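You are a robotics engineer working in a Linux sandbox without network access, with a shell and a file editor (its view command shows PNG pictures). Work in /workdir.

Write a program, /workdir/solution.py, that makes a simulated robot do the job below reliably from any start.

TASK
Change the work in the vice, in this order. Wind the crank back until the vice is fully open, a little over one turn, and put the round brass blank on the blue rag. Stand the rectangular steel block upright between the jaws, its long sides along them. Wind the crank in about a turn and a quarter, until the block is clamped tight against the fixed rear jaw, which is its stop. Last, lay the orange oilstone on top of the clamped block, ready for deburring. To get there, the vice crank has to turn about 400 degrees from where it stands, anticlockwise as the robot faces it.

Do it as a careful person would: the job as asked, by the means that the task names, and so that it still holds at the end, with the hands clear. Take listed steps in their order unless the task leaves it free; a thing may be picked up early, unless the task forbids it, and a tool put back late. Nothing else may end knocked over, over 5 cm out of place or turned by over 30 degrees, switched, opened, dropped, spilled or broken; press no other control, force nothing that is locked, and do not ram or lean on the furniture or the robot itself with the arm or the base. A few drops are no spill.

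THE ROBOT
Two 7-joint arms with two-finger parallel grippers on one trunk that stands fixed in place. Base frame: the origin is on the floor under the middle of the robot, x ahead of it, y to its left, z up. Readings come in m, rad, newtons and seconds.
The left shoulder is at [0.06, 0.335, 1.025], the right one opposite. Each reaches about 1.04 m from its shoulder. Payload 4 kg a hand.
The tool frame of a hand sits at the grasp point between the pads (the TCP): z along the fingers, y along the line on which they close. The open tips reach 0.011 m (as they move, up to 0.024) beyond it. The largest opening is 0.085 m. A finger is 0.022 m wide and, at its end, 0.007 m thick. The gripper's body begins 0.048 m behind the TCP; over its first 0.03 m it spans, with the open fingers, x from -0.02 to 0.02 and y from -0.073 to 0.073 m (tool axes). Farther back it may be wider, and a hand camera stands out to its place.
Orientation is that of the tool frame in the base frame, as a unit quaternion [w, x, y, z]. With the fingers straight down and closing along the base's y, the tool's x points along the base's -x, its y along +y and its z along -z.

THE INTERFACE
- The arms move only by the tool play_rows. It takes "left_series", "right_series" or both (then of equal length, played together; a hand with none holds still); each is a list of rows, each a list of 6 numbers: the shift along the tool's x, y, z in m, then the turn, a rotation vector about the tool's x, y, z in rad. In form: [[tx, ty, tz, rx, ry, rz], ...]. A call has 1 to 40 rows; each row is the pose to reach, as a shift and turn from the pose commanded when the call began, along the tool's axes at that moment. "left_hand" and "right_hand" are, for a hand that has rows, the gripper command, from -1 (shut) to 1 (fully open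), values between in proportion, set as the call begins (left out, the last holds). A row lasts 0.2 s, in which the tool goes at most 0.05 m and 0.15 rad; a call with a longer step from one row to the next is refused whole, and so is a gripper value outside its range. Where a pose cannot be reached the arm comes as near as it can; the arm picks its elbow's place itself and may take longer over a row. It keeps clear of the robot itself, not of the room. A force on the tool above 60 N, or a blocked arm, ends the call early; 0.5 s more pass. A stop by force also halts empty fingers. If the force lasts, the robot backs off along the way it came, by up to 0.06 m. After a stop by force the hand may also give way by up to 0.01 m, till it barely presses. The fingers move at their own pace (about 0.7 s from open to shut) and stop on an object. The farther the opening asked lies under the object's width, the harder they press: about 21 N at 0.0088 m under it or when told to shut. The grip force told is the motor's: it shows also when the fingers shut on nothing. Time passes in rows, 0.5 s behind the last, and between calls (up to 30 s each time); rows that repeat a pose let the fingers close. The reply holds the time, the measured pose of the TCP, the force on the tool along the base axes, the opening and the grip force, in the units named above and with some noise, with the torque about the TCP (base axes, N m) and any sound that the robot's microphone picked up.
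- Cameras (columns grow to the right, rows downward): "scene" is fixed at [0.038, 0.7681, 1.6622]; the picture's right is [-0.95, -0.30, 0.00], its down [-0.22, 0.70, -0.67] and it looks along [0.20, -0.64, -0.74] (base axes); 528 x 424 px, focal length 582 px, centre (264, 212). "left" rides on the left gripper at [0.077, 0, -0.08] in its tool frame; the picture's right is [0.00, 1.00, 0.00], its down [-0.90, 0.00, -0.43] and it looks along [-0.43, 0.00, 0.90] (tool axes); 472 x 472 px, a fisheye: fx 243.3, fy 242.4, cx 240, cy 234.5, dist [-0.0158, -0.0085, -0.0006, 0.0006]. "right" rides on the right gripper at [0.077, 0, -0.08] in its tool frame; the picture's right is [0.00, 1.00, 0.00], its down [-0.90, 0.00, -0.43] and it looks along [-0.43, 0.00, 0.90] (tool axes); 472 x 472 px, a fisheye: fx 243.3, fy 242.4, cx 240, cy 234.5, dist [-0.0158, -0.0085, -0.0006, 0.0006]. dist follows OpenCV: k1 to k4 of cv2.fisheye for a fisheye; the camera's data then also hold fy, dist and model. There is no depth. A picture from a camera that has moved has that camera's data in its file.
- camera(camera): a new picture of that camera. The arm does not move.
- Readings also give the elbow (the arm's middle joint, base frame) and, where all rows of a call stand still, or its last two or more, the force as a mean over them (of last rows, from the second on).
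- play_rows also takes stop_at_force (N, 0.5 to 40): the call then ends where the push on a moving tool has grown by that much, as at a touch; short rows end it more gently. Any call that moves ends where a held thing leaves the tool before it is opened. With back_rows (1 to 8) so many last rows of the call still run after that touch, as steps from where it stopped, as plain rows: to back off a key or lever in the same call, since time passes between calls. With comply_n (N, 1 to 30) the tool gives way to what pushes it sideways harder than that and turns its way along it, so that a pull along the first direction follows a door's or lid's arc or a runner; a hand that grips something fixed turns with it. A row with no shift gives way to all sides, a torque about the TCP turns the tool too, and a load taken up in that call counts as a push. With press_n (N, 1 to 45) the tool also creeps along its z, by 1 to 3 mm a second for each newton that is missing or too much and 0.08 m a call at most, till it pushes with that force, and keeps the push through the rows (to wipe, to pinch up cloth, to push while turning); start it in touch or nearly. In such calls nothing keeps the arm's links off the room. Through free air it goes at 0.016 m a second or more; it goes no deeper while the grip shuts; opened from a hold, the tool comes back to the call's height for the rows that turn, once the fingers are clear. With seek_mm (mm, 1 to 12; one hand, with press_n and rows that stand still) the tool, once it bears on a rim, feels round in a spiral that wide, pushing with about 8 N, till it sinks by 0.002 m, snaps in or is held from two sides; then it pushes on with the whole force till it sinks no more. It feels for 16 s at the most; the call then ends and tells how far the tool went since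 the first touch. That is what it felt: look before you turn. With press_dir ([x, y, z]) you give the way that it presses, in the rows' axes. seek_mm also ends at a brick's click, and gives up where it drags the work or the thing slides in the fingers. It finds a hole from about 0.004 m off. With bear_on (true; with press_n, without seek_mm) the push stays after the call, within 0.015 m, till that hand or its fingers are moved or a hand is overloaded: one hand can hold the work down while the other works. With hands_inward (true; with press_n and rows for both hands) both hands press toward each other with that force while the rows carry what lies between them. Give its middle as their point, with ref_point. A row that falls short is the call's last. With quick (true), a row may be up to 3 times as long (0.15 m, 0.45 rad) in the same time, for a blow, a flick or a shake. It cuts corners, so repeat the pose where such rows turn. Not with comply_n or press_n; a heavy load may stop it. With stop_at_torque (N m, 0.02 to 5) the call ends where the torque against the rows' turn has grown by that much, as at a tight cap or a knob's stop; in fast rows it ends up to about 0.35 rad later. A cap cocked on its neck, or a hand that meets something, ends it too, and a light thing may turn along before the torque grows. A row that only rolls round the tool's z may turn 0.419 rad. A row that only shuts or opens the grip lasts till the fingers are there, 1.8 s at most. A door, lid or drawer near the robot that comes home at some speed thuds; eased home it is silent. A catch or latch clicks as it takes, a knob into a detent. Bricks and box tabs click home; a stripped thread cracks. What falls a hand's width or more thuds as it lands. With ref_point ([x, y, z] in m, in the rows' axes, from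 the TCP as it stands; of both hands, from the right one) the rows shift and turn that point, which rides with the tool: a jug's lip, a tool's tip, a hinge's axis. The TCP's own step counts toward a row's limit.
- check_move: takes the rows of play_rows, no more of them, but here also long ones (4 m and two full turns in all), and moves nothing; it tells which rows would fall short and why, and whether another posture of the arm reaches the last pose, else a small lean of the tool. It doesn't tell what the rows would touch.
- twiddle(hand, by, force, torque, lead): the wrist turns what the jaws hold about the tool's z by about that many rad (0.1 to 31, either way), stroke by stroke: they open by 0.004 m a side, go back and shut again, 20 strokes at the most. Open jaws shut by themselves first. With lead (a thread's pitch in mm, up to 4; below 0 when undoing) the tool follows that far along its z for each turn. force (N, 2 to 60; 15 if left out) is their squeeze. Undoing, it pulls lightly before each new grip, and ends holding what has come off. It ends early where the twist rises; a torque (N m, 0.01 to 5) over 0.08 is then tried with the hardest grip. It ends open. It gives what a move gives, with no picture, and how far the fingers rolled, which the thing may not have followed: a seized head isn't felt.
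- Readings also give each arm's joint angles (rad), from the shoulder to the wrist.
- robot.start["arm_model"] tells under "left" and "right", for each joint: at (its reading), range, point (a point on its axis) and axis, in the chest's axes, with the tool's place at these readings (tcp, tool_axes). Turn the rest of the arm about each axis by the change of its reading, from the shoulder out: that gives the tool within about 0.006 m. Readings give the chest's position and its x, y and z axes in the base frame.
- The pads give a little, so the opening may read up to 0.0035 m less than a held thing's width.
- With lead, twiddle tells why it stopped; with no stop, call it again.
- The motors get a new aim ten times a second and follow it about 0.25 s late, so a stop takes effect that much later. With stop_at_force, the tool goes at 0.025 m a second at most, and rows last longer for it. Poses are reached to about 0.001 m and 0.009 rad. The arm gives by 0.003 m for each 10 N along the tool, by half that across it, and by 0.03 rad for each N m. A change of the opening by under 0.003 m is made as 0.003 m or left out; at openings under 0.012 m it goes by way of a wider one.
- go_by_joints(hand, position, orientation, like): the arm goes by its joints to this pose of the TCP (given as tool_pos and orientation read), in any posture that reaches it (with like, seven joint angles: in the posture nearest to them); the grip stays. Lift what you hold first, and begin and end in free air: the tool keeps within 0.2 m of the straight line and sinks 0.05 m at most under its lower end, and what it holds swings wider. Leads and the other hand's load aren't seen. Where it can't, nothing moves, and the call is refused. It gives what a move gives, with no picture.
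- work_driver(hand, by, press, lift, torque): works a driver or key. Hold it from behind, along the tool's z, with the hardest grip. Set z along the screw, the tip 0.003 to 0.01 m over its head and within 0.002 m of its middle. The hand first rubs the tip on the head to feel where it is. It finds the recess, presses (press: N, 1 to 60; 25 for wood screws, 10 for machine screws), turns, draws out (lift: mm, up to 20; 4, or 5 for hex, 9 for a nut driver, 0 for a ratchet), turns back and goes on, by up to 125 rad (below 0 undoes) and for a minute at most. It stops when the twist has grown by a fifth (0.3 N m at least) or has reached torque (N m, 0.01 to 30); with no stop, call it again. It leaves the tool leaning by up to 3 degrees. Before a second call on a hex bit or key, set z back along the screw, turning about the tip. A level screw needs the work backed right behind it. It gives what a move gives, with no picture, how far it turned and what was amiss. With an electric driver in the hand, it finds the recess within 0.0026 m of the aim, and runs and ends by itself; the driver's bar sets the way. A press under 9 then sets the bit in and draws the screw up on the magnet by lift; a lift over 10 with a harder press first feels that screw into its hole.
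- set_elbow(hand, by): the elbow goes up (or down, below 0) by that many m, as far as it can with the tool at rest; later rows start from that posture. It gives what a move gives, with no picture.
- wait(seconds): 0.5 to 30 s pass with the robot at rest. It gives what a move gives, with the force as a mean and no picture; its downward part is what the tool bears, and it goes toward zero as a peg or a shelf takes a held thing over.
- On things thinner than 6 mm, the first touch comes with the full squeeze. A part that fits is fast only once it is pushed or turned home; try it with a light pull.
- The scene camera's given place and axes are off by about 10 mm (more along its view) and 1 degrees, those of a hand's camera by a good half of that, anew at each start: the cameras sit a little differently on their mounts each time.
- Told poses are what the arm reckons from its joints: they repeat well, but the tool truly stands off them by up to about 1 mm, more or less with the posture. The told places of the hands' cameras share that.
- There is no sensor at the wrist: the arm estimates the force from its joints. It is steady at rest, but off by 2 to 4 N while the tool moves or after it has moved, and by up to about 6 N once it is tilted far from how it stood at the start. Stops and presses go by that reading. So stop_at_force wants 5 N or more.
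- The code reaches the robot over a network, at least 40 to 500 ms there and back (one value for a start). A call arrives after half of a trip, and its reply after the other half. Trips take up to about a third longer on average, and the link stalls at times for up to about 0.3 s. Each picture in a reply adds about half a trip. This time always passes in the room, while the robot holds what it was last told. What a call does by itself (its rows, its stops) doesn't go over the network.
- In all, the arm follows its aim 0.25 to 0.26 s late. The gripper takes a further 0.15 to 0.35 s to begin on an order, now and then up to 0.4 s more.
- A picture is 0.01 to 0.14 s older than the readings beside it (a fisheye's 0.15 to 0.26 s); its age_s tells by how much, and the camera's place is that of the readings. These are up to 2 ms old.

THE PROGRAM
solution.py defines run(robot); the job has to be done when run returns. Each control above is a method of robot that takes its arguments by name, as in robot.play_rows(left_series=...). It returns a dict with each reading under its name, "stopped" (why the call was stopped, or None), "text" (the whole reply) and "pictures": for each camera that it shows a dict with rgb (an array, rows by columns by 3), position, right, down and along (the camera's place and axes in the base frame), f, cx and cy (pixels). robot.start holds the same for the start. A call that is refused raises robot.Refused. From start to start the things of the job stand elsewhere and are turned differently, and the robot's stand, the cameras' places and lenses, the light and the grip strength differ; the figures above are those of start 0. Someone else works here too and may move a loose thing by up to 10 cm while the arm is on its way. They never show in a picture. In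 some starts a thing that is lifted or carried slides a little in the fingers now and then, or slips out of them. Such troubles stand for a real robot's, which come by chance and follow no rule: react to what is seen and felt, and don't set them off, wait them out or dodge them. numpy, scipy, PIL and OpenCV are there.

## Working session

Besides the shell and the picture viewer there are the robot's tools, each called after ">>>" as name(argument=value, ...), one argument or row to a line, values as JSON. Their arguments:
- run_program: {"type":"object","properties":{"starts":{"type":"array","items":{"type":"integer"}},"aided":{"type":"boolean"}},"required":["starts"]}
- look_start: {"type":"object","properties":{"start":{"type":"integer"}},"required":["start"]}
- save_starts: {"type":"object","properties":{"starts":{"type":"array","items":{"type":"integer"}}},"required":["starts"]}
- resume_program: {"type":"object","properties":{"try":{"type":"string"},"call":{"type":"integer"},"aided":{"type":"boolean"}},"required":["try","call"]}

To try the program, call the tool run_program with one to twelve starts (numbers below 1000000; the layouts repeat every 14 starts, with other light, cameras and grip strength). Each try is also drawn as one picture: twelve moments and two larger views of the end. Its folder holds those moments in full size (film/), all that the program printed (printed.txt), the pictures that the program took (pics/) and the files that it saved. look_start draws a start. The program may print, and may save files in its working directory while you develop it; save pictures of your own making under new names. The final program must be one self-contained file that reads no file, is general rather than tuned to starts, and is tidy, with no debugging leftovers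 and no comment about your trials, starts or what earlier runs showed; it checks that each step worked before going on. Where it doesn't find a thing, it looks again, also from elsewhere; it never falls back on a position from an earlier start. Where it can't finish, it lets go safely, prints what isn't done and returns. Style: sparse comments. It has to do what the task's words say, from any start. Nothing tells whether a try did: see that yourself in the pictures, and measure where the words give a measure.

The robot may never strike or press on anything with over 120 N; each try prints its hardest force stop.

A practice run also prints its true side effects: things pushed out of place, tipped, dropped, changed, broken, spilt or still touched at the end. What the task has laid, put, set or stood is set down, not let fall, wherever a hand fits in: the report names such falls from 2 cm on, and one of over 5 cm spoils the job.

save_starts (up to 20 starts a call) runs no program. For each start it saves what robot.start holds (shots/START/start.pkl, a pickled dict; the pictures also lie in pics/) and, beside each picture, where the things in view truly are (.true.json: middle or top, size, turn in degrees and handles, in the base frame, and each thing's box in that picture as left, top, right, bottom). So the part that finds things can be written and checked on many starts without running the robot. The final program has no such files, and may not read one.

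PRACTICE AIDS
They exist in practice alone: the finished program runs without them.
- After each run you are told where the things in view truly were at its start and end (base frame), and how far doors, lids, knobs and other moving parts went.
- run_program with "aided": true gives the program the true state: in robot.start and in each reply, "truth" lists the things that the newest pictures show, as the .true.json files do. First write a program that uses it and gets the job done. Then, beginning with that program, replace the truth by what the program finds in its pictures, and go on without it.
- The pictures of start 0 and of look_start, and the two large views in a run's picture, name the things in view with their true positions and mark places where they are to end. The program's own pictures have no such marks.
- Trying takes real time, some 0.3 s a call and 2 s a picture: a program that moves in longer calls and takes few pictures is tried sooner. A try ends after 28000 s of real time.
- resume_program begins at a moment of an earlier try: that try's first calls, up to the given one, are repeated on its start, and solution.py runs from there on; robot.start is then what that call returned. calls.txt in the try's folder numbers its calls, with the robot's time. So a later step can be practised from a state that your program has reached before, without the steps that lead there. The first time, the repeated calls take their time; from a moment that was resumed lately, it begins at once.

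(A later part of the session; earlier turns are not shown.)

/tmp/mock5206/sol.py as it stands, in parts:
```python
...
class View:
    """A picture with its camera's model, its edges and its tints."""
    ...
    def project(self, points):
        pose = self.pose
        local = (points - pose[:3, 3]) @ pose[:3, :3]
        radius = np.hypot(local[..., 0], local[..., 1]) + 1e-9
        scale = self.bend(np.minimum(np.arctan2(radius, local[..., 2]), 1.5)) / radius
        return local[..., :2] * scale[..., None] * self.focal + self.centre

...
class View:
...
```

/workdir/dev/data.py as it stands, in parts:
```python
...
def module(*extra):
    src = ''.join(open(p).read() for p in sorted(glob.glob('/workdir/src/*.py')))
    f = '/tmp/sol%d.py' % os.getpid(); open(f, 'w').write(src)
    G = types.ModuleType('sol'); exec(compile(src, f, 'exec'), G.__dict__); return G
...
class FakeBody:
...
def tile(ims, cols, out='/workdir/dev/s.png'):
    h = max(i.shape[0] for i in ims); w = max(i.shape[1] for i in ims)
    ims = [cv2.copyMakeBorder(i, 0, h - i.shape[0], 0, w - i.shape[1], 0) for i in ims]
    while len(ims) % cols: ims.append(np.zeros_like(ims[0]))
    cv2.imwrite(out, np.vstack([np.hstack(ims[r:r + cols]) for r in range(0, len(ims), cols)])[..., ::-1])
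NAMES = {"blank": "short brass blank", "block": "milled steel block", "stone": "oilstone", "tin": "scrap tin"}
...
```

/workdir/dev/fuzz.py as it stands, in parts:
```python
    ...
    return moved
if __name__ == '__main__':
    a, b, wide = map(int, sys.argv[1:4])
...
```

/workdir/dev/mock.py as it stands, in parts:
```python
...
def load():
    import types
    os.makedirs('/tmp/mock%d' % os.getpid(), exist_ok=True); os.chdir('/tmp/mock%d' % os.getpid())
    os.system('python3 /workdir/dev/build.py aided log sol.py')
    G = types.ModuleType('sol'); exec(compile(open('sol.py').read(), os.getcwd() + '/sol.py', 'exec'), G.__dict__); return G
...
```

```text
truly, at the start (base frame, m): vice crank middle [0.316, -0.027, 0.907], turned to 399.6 degrees (shut 0.0, open 3312.0); short brass blank middle [0.423, -0.079, 0.925], turned 135.0 degrees; blue rag middle [0.598, 0.081, 0.863], its own corners [[0.587, 0.221, 0.863], [0.461, 0.066, 0.866], [0.612, -0.059, 0.864], [0.738, 0.091, 0.863]], 100% lying open; milled steel block middle [0.611, -0.229, 0.89], turned -106.0 degrees; vice jaws top [0.404, -0.093, 0.905], turned -135.0 degrees; oilstone middle [0.654, -0.408, 0.872], turned 60.0 degrees; vice jaw middle [0.38, -0.069, 0.922], slid to 0.0056 (shut -0.002, open 0.046); emergency stop middle [0.616, -0.354, 1.335], slid to 0.0 (shut 0.0, open 0.008); scrap tin middle [0.566, -0.325, 0.89], turned -135.0 degrees; steel offcut middle [0.553, -0.338, 0.868], turned -135.0 degrees; steel offcut middle [0.583, -0.33, 0.869], turned -135.0 degrees; cleaner stop button middle [0.647, -0.091, 0.902], slid to -0.0 (shut 0.0, open 0.004); cleaner start button middle [0.671, -0.066, 0.902], slid to -0.0 (shut 0.0, open 0.004); gauge lever middle [0.768, 0.259, 1.157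], turned to 0.0 degrees (shut 0.0, open 70.0)
truly, at the end (base frame, m): vice crank middle [0.309, -0.033, 0.884], turned to 458.6 degrees (shut 0.0, open 3312.0); short brass blank middle [0.601, 0.08, 0.882], turned 122.0 degrees; blue rag middle [0.609, 0.088, 0.863], its own corners [[0.594, 0.228, 0.863], [0.471, 0.072, 0.866], [0.624, -0.051, 0.864], [0.749, 0.102, 0.863]], 100% lying open; milled steel block middle [0.407, -0.095, 0.935], turned 45.0 degrees; vice jaws top [0.404, -0.093, 0.905], turned -135.0 degrees; oilstone middle [0.407, -0.095, 0.977], turned 45.0 degrees
truly, parts that move: vice crank turns from 0 (shut) to 3312 (open) degrees: 399.6 at the start, 0 to 458.7 on the way, 458.6 at the end; vice jaw slides from -2 (shut) to 46 (open) mm: 5.6 at the start, 0 to 6.4 on the way, 6.4 at the end; emergency stop slides from 0 (shut) to 8 (open) mm: 0 at the start, 0 to 0 on the way, 0 at the end; cleaner stop button slides from 0 (shut) to 4 (open) mm: -0 at the start, -0 to -0 on the way, -0 at the end; cleaner start button slides from 0 (shut) to 4 (open) mm: -0 at the start, -0 to -0 on the way, -0 at the end; gauge lever turns from 0 (shut) to 70 (open) degrees: 0 at the start, 0 to 0 on the way, 0 at the end; cleaner timer turns from -45 (shut) to 45 (open) degrees: -45 at the start, -45 to -45 on the way, -45 at the end; cleaner lid turns from 0 (shut) to 104 (open) degrees: -0 at the start, -0 to -0 on the way, -0 at the end
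Could not yet put the blank on the rag: the blank is not in the fingers
Could not yet stand the block between the jaws: the block is not in the fingers
Could not yet stand the block between the jaws: the block is not yet in its place
Could not yet lay the oilstone on the block: the stone is not in the fingers
Done.

start 32: the program ran to its end; ended at 1049 s after 309 calls; force stops 0; side effects: vice block tipped; picture: runs/015_start32/film.png
truly, at the start (base frame, m): vice crank middle [0.392, -0.146, 0.907], turned to 399.6 degrees (shut 0.0, open 3312.0); short brass blank middle [0.505, -0.107, 0.925], turned 180.0 degrees; blue rag middle [0.516, 0.13, 0.863], its own corners [[0.409, 0.221, 0.863], [0.429, 0.023, 0.866], [0.625, 0.041, 0.864], [0.608, 0.236, 0.863]], 100% lying open; milled steel block middle [0.67, -0.035, 0.89], turned -60.0 degrees; vice jaws top [0.502, -0.13, 0.905], turned -90.0 degrees; oilstone middle [0.669, -0.145, 0.872], turned 15.0 degrees; vice jaw middle [0.467, -0.13, 0.922], slid to 0.0056 (shut -0.002, open 0.046); gauge lever middle [0.51, 0.376, 1.157], turned to 0.0 degrees (shut 0.0, open 70.0); gauge on button middle [0.531, 0.412, 1.093], slid to -0.0 (shut 0.0, open 0.004); gauge zero button middle [0.531, 0.448, 1.093], slid to -0.0 (shut 0.0, open 0.004); gauge probe middle [0.565, 0.43, 1.055], slid to 0.0 (shut 0.0, open 0.105); cleaner stop button middle [0.672, 0.043, 0.902], slid to -0.0 (shut 0.0, open 0.004); scrap tin middle [0.78, -0.18, 0.89], turned -90.0 degrees; cleaner start button middle [0.672, 0.078, 0.902], slid to -0.0 (shut 0.0, open 0.004); cleaner timer middle [0.665, 0.188, 0.9], turned to -45.0 degrees (shut -45.0, open 45.0); steel offcut middle [0.78, -0.198, 0.868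], turned -90.0 degrees
truly, at the end (base frame, m): vice crank middle [0.392, -0.13, 0.913], turned to 0.4 degrees (shut 0.0, open 3312.0); short brass blank middle [0.515, 0.132, 0.882], turned -153.0 degrees; blue rag middle [0.516, 0.13, 0.863], its own corners [[0.409, 0.221, 0.863], [0.429, 0.023, 0.864], [0.625, 0.041, 0.864], [0.608, 0.236, 0.863]], 100% lying open; milled steel block middle [0.486, 0.03, 0.882], turned 0.0 degrees; vice jaws top [0.502, -0.13, 0.905], turned -90.0 degrees; oilstone middle [0.669, -0.145, 0.872], turned 15.0 degrees; gauge lever middle [0.51, 0.376, 1.157], turned to 0.0 degrees (shut 0.0, open 70.0); height gauge middle [0.59, 0.43, 1.047], turned -90.0 degrees
truly, parts that move: vice crank turns from 0 (shut) to 3312 (open) degrees: 399.6 at the start, -0 to 399.9 on the way, 0.4 at the end; vice jaw slides from -2 (shut) to 46 (open) mm: 5.6 at the start, -0 to 5.6 on the way, 0 at the end; gauge lever turns from 0 (shut) to 70 (open) degrees: 0 at the start, 0 to 0 on the way, 0 at the end; gauge on button slides from 0 (shut) to 4 (open) mm: -0 at the start, -0 to -0 on the way, -0 at the end; gauge zero button slides from 0 (shut) to 4 (open) mm: -0 at the start, -0 to -0 on the way, -0 at the end; gauge probe slides from 0 (shut) to 105 (open) mm: 0 at the start, 0 to 0 on the way, 0 at the end; cleaner stop button slides from 0 (shut) to 4 (open) mm: -0 at the start, -0 to -0 on the way, -0 at the end; cleaner start button slides from 0 (shut) to 4 (open) mm: -0 at the start, -0 to -0 on the way, -0 at the end
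Could not yet put the blank on the rag: the blank is not in the fingers
Could not yet stand the block between the jaws: the block is not in the fingers
Could not yet stand the block between the jaws: the block is not yet in its place
Could not yet stand the block between the jaws: the block is not in the fingers
Could not yet stand the block between the jaws: the block does not keep still
GIVE UP block
Done.

start 33: the program ran to its end; ended at 1054 s after 304 calls; force stops 0; side effects: vice block tipped; vice block was dropped, not set down; milled steel block was let fall 10 cm into its place; picture: runs/015_start33/film.png
truly, at the start (base frame, m): vice crank middle [0.386, -0.027, 0.907], turned to 399.6 degrees (shut 0.0, open 3312.0); short brass blank middle [0.494, -0.079, 0.925], turned 135.0 degrees; blue rag middle [0.669, 0.081, 0.863], its own corners [[0.657, 0.221, 0.863], [0.532, 0.066, 0.866], [0.682, -0.059, 0.864], [0.809, 0.091, 0.863]], 100% lying open; milled steel block middle [0.668, -0.182, 0.89], turned 112.0 degrees; vice jaws top [0.475, -0.093, 0.905], turned -135.0 degrees; oilstone middle [0.616, -0.121, 0.872], turned -130.0 degrees; vice jaw middle [0.451, -0.069, 0.922], slid to 0.0056 (shut -0.002, open 0.046); emergency stop middle [0.687, -0.354, 1.335], slid to 0.0 (shut 0.0, open 0.008); scrap tin middle [0.636, -0.325, 0.89], turned -135.0 degrees; steel offcut middle [0.624, -0.338, 0.868], turned -135.0 degrees; steel offcut middle [0.654, -0.33, 0.869], turned -135.0 degrees; cleaner stop button middle [0.717, -0.091, 0.902], slid to -0.0 (shut 0.0, open 0.004); shut button middle [0.768, -0.294, 1.335], slid to -0.0 (shut 0.0, open 0.004); cleaner start button middle [0.742, -0.066, 0.902], slid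 to -0.0 (shut 0.0, open 0.004); open button middle [0.807, -0.255, 1.335], slid to -0.0 (shut 0.0, open 0.004)
truly, at the end (base frame, m): vice crank middle [0.397, -0.016, 0.913], turned to 0.5 degrees (shut 0.0, open 3312.0); short brass blank middle [0.673, 0.079, 0.882], turned 120.0 degrees; blue rag middle [0.672, 0.083, 0.865], its own corners [[0.657, 0.22, 0.863], [0.535, 0.063, 0.868], [0.704, -0.033, 0.864], [0.809, 0.091, 0.863]], 95% lying open; milled steel block middle [0.633, -0.266, 0.882], turned -6.0 degrees; vice jaws top [0.475, -0.093, 0.905], turned -135.0 degrees; oilstone middle [0.659, -0.067, 0.872], turned -127.0 degrees
truly, parts that move: vice crank turns from 0 (shut) to 3312 (open) degrees: 399.6 at the start, 0.1 to 399.7 on the way, 0.5 at the end; vice jaw slides from -2 (shut) to 46 (open) mm: 5.6 at the start, 0 to 5.6 on the way, 0 at the end; emergency stop slides from 0 (shut) to 8 (open) mm: 0 at the start, 0 to 0 on the way, 0 at the end; cleaner stop button slides from 0 (shut) to 4 (open) mm: -0 at the start, -0 to -0 on the way, -0 at the end; shut button slides from 0 (shut) to 4 (open) mm: -0 at the start, -0 to -0 on the way, -0 at the end; cleaner start button slides from 0 (shut) to 4 (open) mm: -0 at the start, -0 to -0 on the way, -0 at the end; open button slides from 0 (shut) to 4 (open) mm: -0 at the start, -0 to -0 on the way, -0 at the end; cleaner timer turns from -45 (shut) to 45 (open) degrees: -45 at the start, -45 to -45 on the way, -45 at the end
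Could not yet put the blank on the rag: the blank is not in the fingers
Could not yet stand the block between the jaws: the block is not in the fingers
Could not yet stand the block between the jaws: the block is out of reach
Could not yet stand the block between the jaws: the block does not keep still
Could not yet stand the block between the jaws: the block does not keep still
GIVE UP block
Done.

start 35: the program ran to its end; ended at 873 s after 287 calls; force stops 0; side effects: vice block tipped; picture: runs/015_start35/film.png
truly, at the start (base frame, m): vice crank middle [0.292, 0.254, 0.907], turned to 399.6 degrees (shut 0.0, open 3312.0); short brass blank middle [0.405, 0.293, 0.925], turned 180.0 degrees; blue rag middle [0.416, 0.53, 0.863], its own corners [[0.309, 0.621, 0.863], [0.329, 0.423, 0.866], [0.525, 0.441, 0.864], [0.508, 0.636, 0.863]], 100% lying open; milled steel block middle [0.608, 0.338, 0.89], turned 88.0 degrees; vice jaws top [0.402, 0.27, 0.905], turned -90.0 degrees; oilstone middle [0.602, 0.206, 0.872], turned 92.0 degrees; cleaner start button middle [0.572, 0.478, 0.902], slid to -0.0 (shut 0.0, open 0.004); cleaner stop button middle [0.572, 0.443, 0.902], slid to -0.0 (shut 0.0, open 0.004); gauge lever middle [0.41, 0.776, 1.157], turned to 0.0 degrees (shut 0.0, open 70.0); vice jaw middle [0.367, 0.27, 0.922], slid to 0.0056 (shut -0.002, open 0.046); cleaner timer middle [0.565, 0.588, 0.9], turned to -45.0 degrees (shut -45.0, open 45.0); cleaner lid middle [0.684, 0.54, 1.031], turned to -0.0 degrees (shut 0.0, open 104.0); cleaner power switch middle [0.567, 0.636, 0.898], turned to -22.0 degrees (shut -22.0, open 22.0); gauge on button middle [0.431, 0.812, 1.093], slid to -0.0 (shut 0.0, open 0.004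); gauge probe middle [0.465, 0.83, 1.055], slid to 0.0 (shut 0.0, open 0.105); ultrasonic cleaner middle [0.69, 0.54, 0.944], turned -90.0 degrees
truly, at the end (base frame, m): vice crank middle [0.292, 0.27, 0.913], turned to 0.3 degrees (shut 0.0, open 3312.0); short brass blank middle [0.419, 0.533, 0.882], turned -152.0 degrees; blue rag middle [0.416, 0.53, 0.863], its own corners [[0.309, 0.621, 0.863], [0.329, 0.423, 0.866], [0.525, 0.441, 0.864], [0.508, 0.636, 0.863]], 100% lying open; milled steel block middle [0.397, 0.278, 0.957], turned 90.0 degrees; vice jaws top [0.402, 0.27, 0.905], turned -90.0 degrees; oilstone middle [0.602, 0.206, 0.872], turned 92.0 degrees
truly, parts that move: vice crank turns from 0 (shut) to 3312 (open) degrees: 399.6 at the start, 0.1 to 399.7 on the way, 0.3 at the end; cleaner start button slides from 0 (shut) to 4 (open) mm: -0 at the start, -0 to -0 on the way, -0 at the end; cleaner stop button slides from 0 (shut) to 4 (open) mm: -0 at the start, -0 to -0 on the way, -0 at the end; gauge lever turns from 0 (shut) to 70 (open) degrees: 0 at the start, 0 to 0 on the way, 0 at the end; vice jaw slides from -2 (shut) to 46 (open) mm: 5.6 at the start, 0 to 5.6 on the way, 0 at the end; cleaner timer turns from -45 (shut) to 45 (open) degrees: -45 at the start, -45 to -45 on the way, -45 at the end; cleaner lid turns from 0 (shut) to 104 (open) degrees: -0 at the start, -0 to -0 on the way, -0 at the end; cleaner power switch turns from -22 (shut) to 22 (open) degrees: -22 at the start, -22 to -22 on the way, -22 at the end
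Could not yet put the blank on the rag: the blank is not in the fingers
Could not yet stand the block between the jaws: the block is not in the fingers
Could not yet stand the block between the jaws: the block is not to be seen
Could not yet stand the block between the jaws: the block is not to be seen
Could not yet stand the block between the jaws: the block is not to be seen
GIVE UP block
Done.

start 36: the program ran to its end; ended at 865 s after 304 calls; force stops 0; side effects: vice block tipped; rag was pushed out of place; picture: runs/015_start36/film.png
truly, at the start (base frame, m): vice crank middle [0.292, 0.154, 0.907], turned to 399.6 degrees (shut 0.0, open 3312.0); short brass blank middle [0.405, 0.193, 0.925], turned 180.0 degrees; blue rag middle [0.416, 0.43, 0.863], its own corners [[0.309, 0.521, 0.863], [0.329, 0.323, 0.866], [0.525, 0.34, 0.864], [0.508, 0.536, 0.863]], 100% lying open; milled steel block middle [0.586, 0.251, 0.89], turned -96.0 degrees; vice jaws top [0.402, 0.17, 0.905], turned -90.0 degrees; oilstone middle [0.551, 0.076, 0.872], turned 54.0 degrees; vice jaw middle [0.367, 0.17, 0.922], slid to 0.0056 (shut -0.002, open 0.046); gauge lever middle [0.411, 0.676, 1.157], turned to 0.0 degrees (shut 0.0, open 70.0); cleaner start button middle [0.572, 0.378, 0.902], slid to -0.0 (shut 0.0, open 0.004); cleaner stop button middle [0.572, 0.343, 0.902], slid to -0.0 (shut 0.0, open 0.004); cleaner lid middle [0.684, 0.44, 1.031], turned to -0.0 degrees (shut 0.0, open 104.0); cleaner timer middle [0.565, 0.488, 0.9], turned to -45.0 degrees (shut -45.0, open 45.0); gauge on button middle [0.432, 0.712, 1.093], slid to -0.0 (shut 0.0, open 0.004); cleaner power switch middle [0.567, 0.536, 0.898], turned to -22.0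 degrees (shut -22.0, open 22.0); gauge probe middle [0.465, 0.73, 1.055], slid to 0.0 (shut 0.0, open 0.105); gauge zero button middle [0.432, 0.748, 1.093], slid to -0.0 (shut 0.0, open 0.004)
truly, at the end (base frame, m): vice crank middle [0.292, 0.17, 0.913], turned to 0.5 degrees (shut 0.0, open 3312.0); short brass blank middle [0.469, 0.487, 0.886], turned 96.0 degrees; blue rag middle [0.455, 0.508, 0.87], its own corners [[0.333, 0.537, 0.867], [0.386, 0.471, 0.863], [0.519, 0.423, 0.864], [0.523, 0.588, 0.863]], 54% lying open; milled steel block middle [0.468, 0.332, 0.88], turned -90.0 degrees; vice jaws top [0.402, 0.17, 0.905], turned -90.0 degrees; oilstone middle [0.551, 0.076, 0.872], turned 54.0 degrees
truly, parts that move: vice crank turns from 0 (shut) to 3312 (open) degrees: 399.6 at the start, -0 to 399.8 on the way, 0.5 at the end; vice jaw slides from -2 (shut) to 46 (open) mm: 5.6 at the start, -0 to 5.6 on the way, 0 at the end; gauge lever turns from 0 (shut) to 70 (open) degrees: 0 at the start, 0 to 0 on the way, 0 at the end; cleaner start button slides from 0 (shut) to 4 (open) mm: -0 at the start, -0 to -0 on the way, -0 at the end; cleaner stop button slides from 0 (shut) to 4 (open) mm: -0 at the start, -0 to -0 on the way, -0 at the end; cleaner lid turns from 0 (shut) to 104 (open) degrees: -0 at the start, -0 to -0 on the way, -0 at the end; cleaner timer turns from -45 (shut) to 45 (open) degrees: -45 at the start, -45 to -45 on the way, -45 at the end; gauge on button slides from 0 (shut) to 4 (open) mm: -0 at the start, -0 to -0 on the way, -0 at the end
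Could not yet put the blank on the rag: the blank is not in the fingers
Could not yet put the blank on the rag: the blank does not keep still
Could not yet stand the block between the jaws: the block is not in the fingers
Could not yet stand the block between the jaws: the block is not in the fingers
Could not yet stand the block between the jaws: the block is not yet in its place
Could not yet stand the block between the jaws: the block is not yet in its place
GIVE UP block
Done.

start 37: the program ran to its end; ended at 767 s after 241 calls; force stops 0; side effects: vice block tipped; rag was pushed out of place; vice block was dropped, not set down; milled steel block was let fall 11 cm into its place; picture: runs/015_start37/film.png
truly, at the start (base frame, m): vice crank middle [0.316, -0.027, 0.907], turned to 399.6 degrees (shut 0.0, open 3312.0); short brass blank middle [0.423, -0.079, 0.925], turned 135.0 degrees; blue rag middle [0.598, 0.081, 0.863], its own corners [[0.587, 0.221, 0.863], [0.461, 0.066, 0.866], [0.612, -0.059, 0.864], [0.738, 0.091, 0.863]], 100% lying open; milled steel block middle [0.528, -0.148, 0.89], turned 140.0 degrees; vice jaws top [0.404, -0.093, 0.905], turned -135.0 degrees; oilstone middle [0.418, -0.251, 0.872], turned 115.0 degrees; vice jaw middle [0.38, -0.069, 0.922], slid to 0.0056 (shut -0.002, open 0.046); scrap tin middle [0.566, -0.325, 0.89], turned -135.0 degrees; steel offcut middle [0.561, -0.308, 0.871], turned -135.0 degrees; steel offcut middle [0.553, -0.338, 0.868], turned -135.0 degrees; steel offcut middle [0.583, -0.33, 0.869], turned -135.0 degrees; cleaner stop button middle [0.647, -0.091, 0.902], slid to -0.0 (shut 0.0, open 0.004); cleaner start button middle [0.671, -0.066, 0.902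], slid to -0.0 (shut 0.0, open 0.004); gauge lever middle [0.768, 0.259, 1.157], turned to 0.0 degrees (shut 0.0, open 70.0)
truly, at the end (base frame, m): vice crank middle [0.327, -0.016, 0.913], turned to 0.9 degrees (shut 0.0, open 3312.0); short brass blank middle [0.597, 0.086, 0.882], turned 120.0 degrees; blue rag middle [0.639, 0.114, 0.863], its own corners [[0.605, 0.25, 0.863], [0.504, 0.078, 0.866], [0.672, -0.022, 0.864], [0.776, 0.148, 0.863]], 100% lying open; milled steel block middle [0.527, -0.228, 0.88], turned -124.0 degrees; vice jaws top [0.404, -0.093, 0.905], turned -135.0 degrees; oilstone middle [0.418, -0.251, 0.872], turned 115.0 degrees
truly, parts that move: vice crank turns from 0 (shut) to 3312 (open) degrees: 399.6 at the start, 0 to 399.7 on the way, 0.9 at the end; vice jaw slides from -2 (shut) to 46 (open) mm: 5.6 at the start, 0 to 5.6 on the way, 0 at the end; cleaner stop button slides from 0 (shut) to 4 (open) mm: -0 at the start, -0 to -0 on the way, -0 at the end; cleaner start button slides from 0 (shut) to 4 (open) mm: -0 at the start, -0 to -0 on the way, -0 at the end; gauge lever turns from 0 (shut) to 70 (open) degrees: 0 at the start, 0 to 0 on the way, 0 at the end; cleaner timer turns from -45 (shut) to 45 (open) degrees: -45 at the start, -45 to -45 on the way, -45 at the end; cleaner lid turns from 0 (shut) to 104 (open) degrees: -0 at the start, -0 to -0 on the way, -0 at the end; cleaner power switch turns from -22 (shut) to 22 (open) degrees: -22 at the start, -22 to -22 on the way, -22 at the end
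Could not yet put the blank on the rag: the blank is not in the fingers
Could not yet stand the block between the jaws: the block is not in the fingers
Could not yet stand the block between the jaws: the block is not in the fingers
Could not yet stand the block between the jaws: the block is not in the fingers
Could not yet stand the block between the jaws: the block is not in the fingers
GIVE UP block
Done.

start 39: the program ran to its end; ended at 757 s after 333 calls; force stops 0; side effects: none; picture: runs/015_start39/film.png
truly, at the start (base frame, m): vice crank middle [0.242, -0.196, 0.907], turned to 399.6 degrees (shut 0.0, open 3312.0); short brass blank middle [0.355, -0.157, 0.925], turned 180.0 degrees; blue rag middle [0.366, 0.08, 0.863], its own corners [[0.259, 0.171, 0.863], [0.279, -0.027, 0.866], [0.475, -0.01, 0.864], [0.458, 0.186, 0.863]], 100% lying open; milled steel block middle [0.503, -0.092, 0.89], turned -54.0 degrees; vice jaws top [0.352, -0.18, 0.905], turned -90.0 degrees; oilstone middle [0.557, -0.243, 0.872], turned 89.0 degrees; vice jaw middle [0.317, -0.18, 0.922], slid to 0.0056 (shut -0.002, open 0.046); gauge lever middle [0.361, 0.326, 1.157], turned to 0.0 degrees (shut 0.0, open 70.0); cleaner lid middle [0.634, 0.09, 1.031], turned to -0.0 degrees (shut 0.0, open 104.0); cleaner stop button middle [0.522, -0.007, 0.902], slid to -0.0 (shut 0.0, open 0.004); cleaner start button middle [0.522, 0.028, 0.902], slid to -0.0 (shut 0.0, open 0.004); cleaner timer middle [0.515, 0.138, 0.9], turned to -45.0 degrees (shut -45.0, open 45.0); gauge on button middle [0.382, 0.362, 1.093], slid to -0.0 (shut 0.0, open 0.004); cleaner power switch middle [0.517, 0.186, 0.898], turned to -22.0 degrees (shut -22.0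, open 22.0); ultrasonic cleaner middle [0.64, 0.09, 0.944], turned -90.0 degrees; scrap tin middle [0.63, -0.23, 0.89], turned -90.0 degrees
truly, at the end (base frame, m): vice crank middle [0.242, -0.205, 0.886], turned to 454.9 degrees (shut 0.0, open 3312.0); short brass blank middle [0.367, 0.085, 0.882], turned -152.0 degrees; blue rag middle [0.366, 0.08, 0.863], its own corners [[0.259, 0.171, 0.863], [0.279, -0.027, 0.866], [0.475, -0.01, 0.864], [0.458, 0.186, 0.863]], 100% lying open; milled steel block middle [0.355, -0.178, 0.935], turned -90.0 degrees; oilstone middle [0.355, -0.177, 0.979], turned 90.0 degrees; gauge lever middle [0.361, 0.326, 1.157], turned to 0.0 degrees (shut 0.0, open 70.0); gauge on button middle [0.382, 0.362, 1.093], slid to -0.0 (shut 0.0, open 0.004); gauge probe middle [0.415, 0.38, 1.055], slid to 0.0 (shut 0.0, open 0.105)
truly, parts that move: vice crank turns from 0 (shut) to 3312 (open) degrees: 399.6 at the start, -0 to 454.9 on the way, 454.9 at the end; vice jaw slides from -2 (shut) to 46 (open) mm: 5.6 at the start, -0 to 6.3 on the way, 6.3 at the end; gauge lever turns from 0 (shut) to 70 (open) degrees: 0 at the start, 0 to 0 on the way, 0 at the end; cleaner lid turns from 0 (shut) to 104 (open) degrees: -0 at the start, -0 to -0 on the way, -0 at the end; cleaner stop button slides from 0 (shut) to 4 (open) mm: -0 at the start, -0 to -0 on the way, -0 at the end; cleaner start button slides from 0 (shut) to 4 (open) mm: -0 at the start, -0 to -0 on the way, -0 at the end; cleaner timer turns from -45 (shut) to 45 (open) degrees: -45 at the start, -45 to -45 on the way, -45 at the end; gauge on button slides from 0 (shut) to 4 (open) mm: -0 at the start, -0 to -0 on the way, -0 at the end
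Could not yet put the blank on the rag: the blank is not in the fingers
Could not yet stand the block between the jaws: the block is not in the fingers
Could not yet lay the oilstone on the block: the stone is not in the fingers
Done.

start 40: the program ran to its end; ended at 1677 s after 435 calls; force stops 0; side effects: vice block tipped; milled steel block was let fall 3 cm into its place; picture: runs/015_start40/film.png
truly, at the start (base frame, m): vice crank middle [0.292, 0.254, 0.907], turned to 399.6 degrees (shut 0.0, open 3312.0); short brass blank middle [0.405, 0.293, 0.925], turned 180.0 degrees; blue rag middle [0.416, 0.53, 0.863], its own corners [[0.309, 0.621, 0.863], [0.329, 0.423, 0.866], [0.525, 0.44, 0.864], [0.508, 0.636, 0.863]], 100% lying open; milled steel block middle [0.542, 0.324, 0.89], turned -127.0 degrees; vice jaws top [0.402, 0.27, 0.905], turned -90.0 degrees; oilstone middle [0.697, 0.363, 0.872], turned -42.0 degrees; vice jaw middle [0.367, 0.27, 0.922], slid to 0.0056 (shut -0.002, open 0.046); cleaner stop button middle [0.572, 0.443, 0.902], slid to -0.0 (shut 0.0, open 0.004); cleaner start button middle [0.572, 0.478, 0.902], slid to -0.0 (shut 0.0, open 0.004); cleaner lid middle [0.684, 0.54, 1.031], turned to -0.0 degrees (shut 0.0, open 104.0); gauge lever middle [0.411, 0.776, 1.157], turned to 0.0 degrees (shut 0.0, open 70.0); cleaner timer middle [0.565, 0.588, 0.9], turned to -45.0 degrees (shut -45.0, open 45.0); cleaner power switch middle [0.567, 0.636, 0.898], turned to -22.0 degrees (shut -22.0, open 22.0); ultrasonic cleaner middle [0.69, 0.54, 0.944], turned -90.0 degrees; gauge on button middle [0.432, 0.812, 1.093], slid to -0.0 (shut 0.0, open 0.004); scrap tin middle [0.68, 0.22, 0.89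], turned -90.0 degrees
truly, at the end (base frame, m): vice crank middle [0.292, 0.27, 0.913], turned to 0.4 degrees (shut 0.0, open 3312.0); short brass blank middle [0.418, 0.532, 0.882], turned -151.0 degrees; blue rag middle [0.416, 0.53, 0.863], its own corners [[0.309, 0.621, 0.863], [0.329, 0.423, 0.866], [0.525, 0.44, 0.864], [0.508, 0.636, 0.863]], 100% lying open; milled steel block middle [0.397, 0.276, 0.957], turned -90.0 degrees; vice jaws top [0.402, 0.27, 0.905], turned -90.0 degrees; oilstone middle [0.697, 0.363, 0.872], turned -42.0 degrees
truly, parts that move: vice crank turns from 0 (shut) to 3312 (open) degrees: 399.6 at the start, 0.2 to 399.7 on the way, 0.4 at the end; vice jaw slides from -2 (shut) to 46 (open) mm: 5.6 at the start, 0 to 5.6 on the way, 0 at the end; cleaner stop button slides from 0 (shut) to 4 (open) mm: -0 at the start, -0 to -0 on the way, -0 at the end; cleaner start button slides from 0 (shut) to 4 (open) mm: -0 at the start, -0 to -0 on the way, -0 at the end; cleaner lid turns from 0 (shut) to 104 (open) degrees: -0 at the start, -0 to -0 on the way, -0 at the end; gauge lever turns from 0 (shut) to 70 (open) degrees: 0 at the start, 0 to 0 on the way, 0 at the end; cleaner timer turns from -45 (shut) to 45 (open) degrees: -45 at the start, -45 to -45 on the way, -45 at the end; cleaner power switch turns from -22 (shut) to 22 (open) degrees: -22 at the start, -22 to -22 on the way, -22 at the end
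Could not yet put the blank on the rag: the blank is not in the fingers
Could not yet stand the block between the jaws: the block is not in the fingers
Could not yet stand the block between the jaws: the block does not keep still
Could not yet stand the block between the jaws: the block does not keep still
Could not yet stand the block between the jaws: the block does not keep still
GIVE UP block
Done.

start 41: the program ran to its end; ended at 695 s after 322 calls; force stops 0; side effects: none; picture: runs/015_start41/film.png
truly, at the start (base frame, m): vice crank middle [0.457, 0.044, 0.907], turned to 399.6 degrees (shut 0.0, open 3312.0); short brass blank middle [0.564, -0.008, 0.925], turned 135.0 degrees; blue rag middle [0.74, 0.151, 0.863], its own corners [[0.728, 0.292, 0.863], [0.603, 0.137, 0.866], [0.753, 0.011, 0.864], [0.88, 0.161, 0.863]], 100% lying open; milled steel block middle [0.751, -0.138, 0.89], turned -171.0 degrees; vice jaws top [0.546, -0.023, 0.905], turned -135.0 degrees; oilstone middle [0.632, -0.131, 0.872], turned 79.0 degrees; vice jaw middle [0.521, 0.002, 0.922], slid to 0.0056 (shut -0.002, open 0.046); scrap tin middle [0.707, -0.254, 0.89], turned -135.0 degrees; steel offcut middle [0.694, -0.267, 0.868], turned -135.0 degrees; steel offcut middle [0.725, -0.259, 0.869], turned -135.0 degrees
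truly, at the end (base frame, m): vice crank middle [0.451, 0.037, 0.884], turned to 459.1 degrees (shut 0.0, open 3312.0); short brass blank middle [0.74, 0.153, 0.882], turned -60.0 degrees; blue rag middle [0.74, 0.151, 0.863], its own corners [[0.728, 0.291, 0.863], [0.603, 0.137, 0.866], [0.753, 0.011, 0.864], [0.88, 0.162, 0.863]], 100% lying open; milled steel block middle [0.548, -0.025, 0.935], turned -135.0 degrees; vice jaws top [0.546, -0.023, 0.905], turned -135.0 degrees; oilstone middle [0.549, -0.026, 0.979], turned 45.0 degrees
truly, parts that move: vice crank turns from 0 (shut) to 3312 (open) degrees: 399.6 at the start, -0 to 459.1 on the way, 459.1 at the end; vice jaw slides from -2 (shut) to 46 (open) mm: 5.6 at the start, -0 to 6.4 on the way, 6.4 at the end; cleaner stop button slides from 0 (shut) to 4 (open) mm: -0 at the start, -0 to -0 on the way, -0 at the end; cleaner start button slides from 0 (shut) to 4 (open) mm: -0 at the start, -0 to -0 on the way, -0 at the end; cleaner timer turns from -45 (shut) to 45 (open) degrees: -45 at the start, -45 to -45 on the way, -45 at the end; cleaner lid turns from 0 (shut) to 104 (open) degrees: -0 at the start, -0 to -0 on the way, -0 at the end; cleaner power switch turns from -22 (shut) to 22 (open) degrees: -22 at the start, -22 to -22 on the way, -22 at the end; cabinet door turns from 0 (shut) to 115 (open) degrees: 0 at the start, 0 to 0 on the way, 0 at the end
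Could not yet put the blank on the rag: the blank is not in the fingers
Could not yet stand the block between the jaws: play_rows was refused: row 1 steps farther than a row can; nothing moved
Could not yet lay the oilstone on the block: play_rows was refused: row 1 steps farther than a row can; nothing moved
Could not yet lay the oilstone on the block: the stone is not in the fingers
Done.
```

```bash
cd /workdir && cat > dev/story.sh <<'E'
# story.sh run name : what happened to a thing
awk -v n="$2" '/^> bring/{f=($3==n)} f' $1/log.txt | grep -E "^DROP|^!|truth:|sight $2|plan|in_hand|lower|admits|unmoved|in_place (True|False)|^> bring|stopped|GIVE" | grep -v "^> lower\|^! pick\|^! bring" | sed -E 's/ [0-9.]+s$//; s/milled steel //; s/short brass //; s/ crank [0-9.]+//; s/stopped in row/STOP/' | cut -c1-${3:-140}
E
bash dev/story.sh runs/015_start30 block; echo; bash dev/story.sh runs/015_start31 block
```

```text
> bring block
   plan right 0.04 open 0.064 tilt [0. 0.] dz 0.0352 way 17 cost 0.54
   sight block 1 [190, 72, 30] yaw -168 zz 1.00 ERR [-0.6, 0.2, 0.0] 0.3 m 59 e 0.82 t 0.96
   plan right 0.04 open 0.064 tilt [0. 0.] dz 0.0352 way 17 cost 0.54
   sight block 1 [191, 72, 30] yaw -168 zz 1.00 ERR [-0.2, 0.2, 0.0] 0.3 m 45 e 0.71 t 0.96
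   unmoved True
   truth: block [0.591, -0.177, 0.89] -33.0 -> [0.58, -0.134, 0.88] 12.0 90
156 353.2  {'right': 13} p [0.5361, -0.1523, 1.0405] F [0.2, -0.9, 0.0] gap 0.0243 1.4 STOP 8 (right hand): the held thing left the tool; th
DROP block 13 17 [135.  51. 145.]
> bring block
   sight block 2 [152, 95, 20] yaw 57 zz 0.00 ERR [-0.7, 0.3, 0.0] 0.3 m 67 e 0.63 t 0.97
   plan right 0.07 open 0.085 tilt [50. 40.] dz 0.0027 way 28 cost 3.63
   sight block 1 [154, 95, 20] yaw 57 zz 0.00 ERR [0.9, -0.1, 0.0] 0.3 m 48 e 0.78 t 0.93
   plan right 0.07 open 0.085 tilt [50. 40.] dz 0.0027 way 28 cost 3.63
   sight block 1 [154, 94, 20] yaw 57 zz 0.00 ERR [1.5, -0.7, 0.0] 0.0 m 10 e 0.49 t 0.88
   unmoved True
   truth: block [0.58, -0.134, 0.88] 12.0 -> [0.405, -0.094, 0.998] -135.0 180
   in_hand [0.9, 0.0, -1.1] pitch 1.3 [1, 0, 139] yaw -90 zz 1.00 ERR [1.0, -0.1, 0.9] 0.2
   admits True
   truth: block [0.404, -0.092, 0.999] -135.0 -> [0.403, -0.092, 0.942] -135.0 179
   truth: block [0.403, -0.092, 0.942] -135.0 -> [0.403, -0.093, 0.935] -135.0 179
182 431.7  {'right': 36, 'stop_at_force': 12} p [0.4055, -0.0948, 0.9484] F [-0.7, 1.1, -5.0] gap 0.0699 33.8 STOP 9 (right hand): the force
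   lower True
   sight block 1 [-1, 0, 76] yaw -90 zz 1.00 ERR [0.7, 0.4, 1.5] -0.2 m 32 e 0.76 t 0.95
   in_place True
230 550.4  {'right': 10, 'stop_at_force': 22} p [0.2351, -0.0149, 0.8853] F [-0.1, 0.0, 2.3] gap 0.0196 33.8 STOP 10 (right hand): the force
234 556.4  {'right': 5, 'stop_at_force': 22} p [0.2369, -0.0143, 0.8826] F [-2.7, 1.2, 1.5] gap 0.0196 33.4 STOP 5 (right hand): the force o
   sight block 1 [3, 0, 75] yaw 90 zz 1.00 ERR [-0.4, -0.1, 0.0] 0.2 m 32 e 0.76 t 0.93
   in_place True

> bring block
   plan right 0.04 open 0.064 tilt [0. 0.] dz 0.0352 way 26 cost 0.54
   sight block 1 [242, 50, 30] yaw 119 zz 1.00 ERR [0.5, 1.3, -0.5] 0.5 m 45 e 0.72 t 0.90
   plan right 0.04 open 0.064 tilt [0. 0.] dz 0.0352 way 26 cost 0.54
   sight block 1 [242, 51, 30] yaw 119 zz 1.00 ERR [-0.1, 1.9, -0.5] 0.4 m 25 e 0.54 t 0.89
   unmoved True
   truth: block [0.611, -0.229, 0.89] -106.0 -> [0.482, -0.144, 1.007] -12.0 0
DROP block 17 26 [ 91.  19. 148.]
   truth: block [0.482, -0.144, 1.007] -12.0 -> [0.483, -0.186, 0.88] 43.0 90
> bring block
   sight block 2 [123, -10, 20] yaw 89 zz 0.00 ERR [1.8, 1.6, -0.5] 0.7 m 70 e 0.73 t 0.96
   plan None
   plan right 0.07 open 0.085 tilt [0. 0.] dz 0.0047 way 19 cost 1.60
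   sight block 1 [120, -10, 20] yaw 88 zz 0.00 ERR [-0.5, 1.7, -0.5] 0.4 m 37 e 0.67 t 0.96
   plan None
   plan right 0.07 open 0.085 tilt [0. 0.] dz 0.0047 way 18 cost 1.60
   sight block 1 None None
   unmoved True
   truth: block [0.483, -0.186, 0.88] 43.0 -> [0.509, 0.031, 0.935] 45.0 90
   in_hand [-0.0, -0.0, -1.8] pitch -0.5 [-15, 162, 77] yaw 90 zz -0.01 ERR [-1.3, 0.9, 1.3] -0.2
   admits True
   truth: block [0.509, 0.032, 0.933] 45.0 -> [0.51, 0.031, 0.887] 45.0 89
   truth: block [0.51, 0.031, 0.887] 45.0 -> [0.51, 0.031, 0.884] 45.0 89
193 515.4  {'right': 36, 'stop_at_force': 12} p [0.5095, 0.0324, 0.8882] F [-0.1, -0.1, -7.0] gap 0.0698 29.9 STOP 8 (right hand): the force
   lower True
   sight block 1 [-13, 162, 26] yaw 90 zz -0.00 ERR [-0.2, 0.4, 3.3] 0.1 m 28 e 0.73 t 0.90
   in_place False
   sight block 3 [-13, 162, 20] yaw 90 zz 0.00 ERR [-0.3, 0.8, -2.5] -0.4 m 71 e 0.58 t 0.96
   in_place False
> bring block
   sight block 2 [-14, 162, 20] yaw 90 zz 0.00 ERR [-0.9, 0.6, -2.5] 0.2 m 42 e 0.56 t 0.94
   plan right 0.07 open 0.085 tilt [30. 60.] dz 0.0039 way 18 cost 3.14
   sight block 1 [-9, 161, 20] yaw 86 zz 0.00 ERR [3.7, -0.3, -2.5] -4.0 m 16 e 0.48 t 0.96
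   plan right 0.07 open 0.085 tilt [30. 60.] dz 0.0039 way 18 cost 3.14
   sight block 1 None None
   unmoved True
   truth: block [0.51, 0.031, 0.882] 43.0 -> [0.405, -0.093, 1.002] 44.0 179
   in_hand [2.4, -0.0, -2.9] pitch 2.7 [1, 0, 143] yaw 90 zz -1.00 ERR [1.3, 0.5, -0.0] 0.2
   admits True
   truth: block [0.405, -0.093, 1.002] 45.0 -> [0.404, -0.092, 0.998] 44.0 179
   truth: block [0.404, -0.092, 0.998] 44.0 -> [0.404, -0.092, 0.942] 44.0 179
   truth: block [0.404, -0.092, 0.942] 44.0 -> [0.404, -0.092, 0.935] 44.0 179
232 639.5  {'right': 36, 'stop_at_force': 12} p [0.4068, -0.0939, 0.9504] F [-0.5, 0.7, -7.8] gap 0.0698 29.8 STOP 9 (right hand): the force
   lower True
   sight block 1 [0, 0, 75] yaw 89 zz 1.00 ERR [0.9, 0.5, -0.5] 0.4 m 28 e 0.72 t 0.89
   in_place True
281 758.8  {'right': 10, 'stop_at_force': 22} p [0.2357, -0.0149, 0.8827] F [-1.2, -1.0, 2.6] gap 0.0195 29.9 STOP 10 (right hand): the forc
285 765.3  {'right': 5, 'stop_at_force': 22} p [0.2373, -0.0142, 0.8821] F [-1.2, -0.3, 1.4] gap 0.0195 30.2 STOP 5 (right hand): the force 
   sight block 1 [3, 0, 75] yaw 90 zz 1.00 ERR [0.2, 0.6, -0.5] 0.2 m 27 e 0.70 t 0.89
   in_place True
```

```bash
cd /workdir && cat > dev/crops.py <<'E'
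"""crops.py name run:shot ... -> zoomed crops round the thing"""
from data import *
def crop(G, s, name, half=0.06, size=300):
    b = FakeBody(); b.mounts = s['mounts']; b.tool, b.g = s['tool'], s['gap']; v = G.View(s['pic'], s['cam'], b)
    c = np.array(s['truth'][NAMES.get(name, name)]['centre']); p = v.project(c[None])[0]; r = half * v.focal[0] / np.linalg.norm(c - v.eye)
    k = size / (2 * r); M = np.array([[k, 0, size / 2 - k * p[0]], [0, k, size / 2 - k * p[1]]])
    return cv2.warpAffine(v.rgb.astype(np.uint8), M, (size, size), flags=cv2.INTER_CUBIC)
if __name__ == '__main__':
    G = module(); ims = []
    for a in sys.argv[2:]:
        r, n = a.split(':'); s = pickle.load(open(glob.glob(f'/workdir/runs/{r}/shot%03d.pkl' % int(n))[0], 'rb'))
        im = crop(G, s, sys.argv[1]); cv2.putText(im, a[4:] + ' t%s' % s['truth'][NAMES.get(sys.argv[1], sys.argv[1])].get('tilt'), (3, 14), 0, 0.45, (255, 255, 0), 1); ims.append(im)
    tile(ims, min(len(ims), 4))
E
for r in 30 31; do awk '/^> bring/{f=($3=="block")} f' runs/015_start$r/log.txt | grep "shot" | awk '{printf "%s:%s ", $2, $NF}' | tr -d "']"; echo; done
```

```text
23:hover 24:take 25:locate 26:locate 27:hover 28:take 29:convey 30:locate 31:locate 
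23:hover 24:take 25:locate 26:locate 27:hover 28:take 29:convey 30:locate 31:locate 32:locate 33:locate 34:locate 35:locate 36:hover 37:take 38:convey 39:locate 40:locate 
```

```bash
cd /workdir/dev && python3 crops.py block 015_start30:23 015_start30:24 015_start30:25 015_start30:26 015_start30:27 015_start30:28 015_start30:30 015_start31:23 015_start31:25 015_start31:26 015_start31:27 015_start31:39
```

```text
(no output)
```

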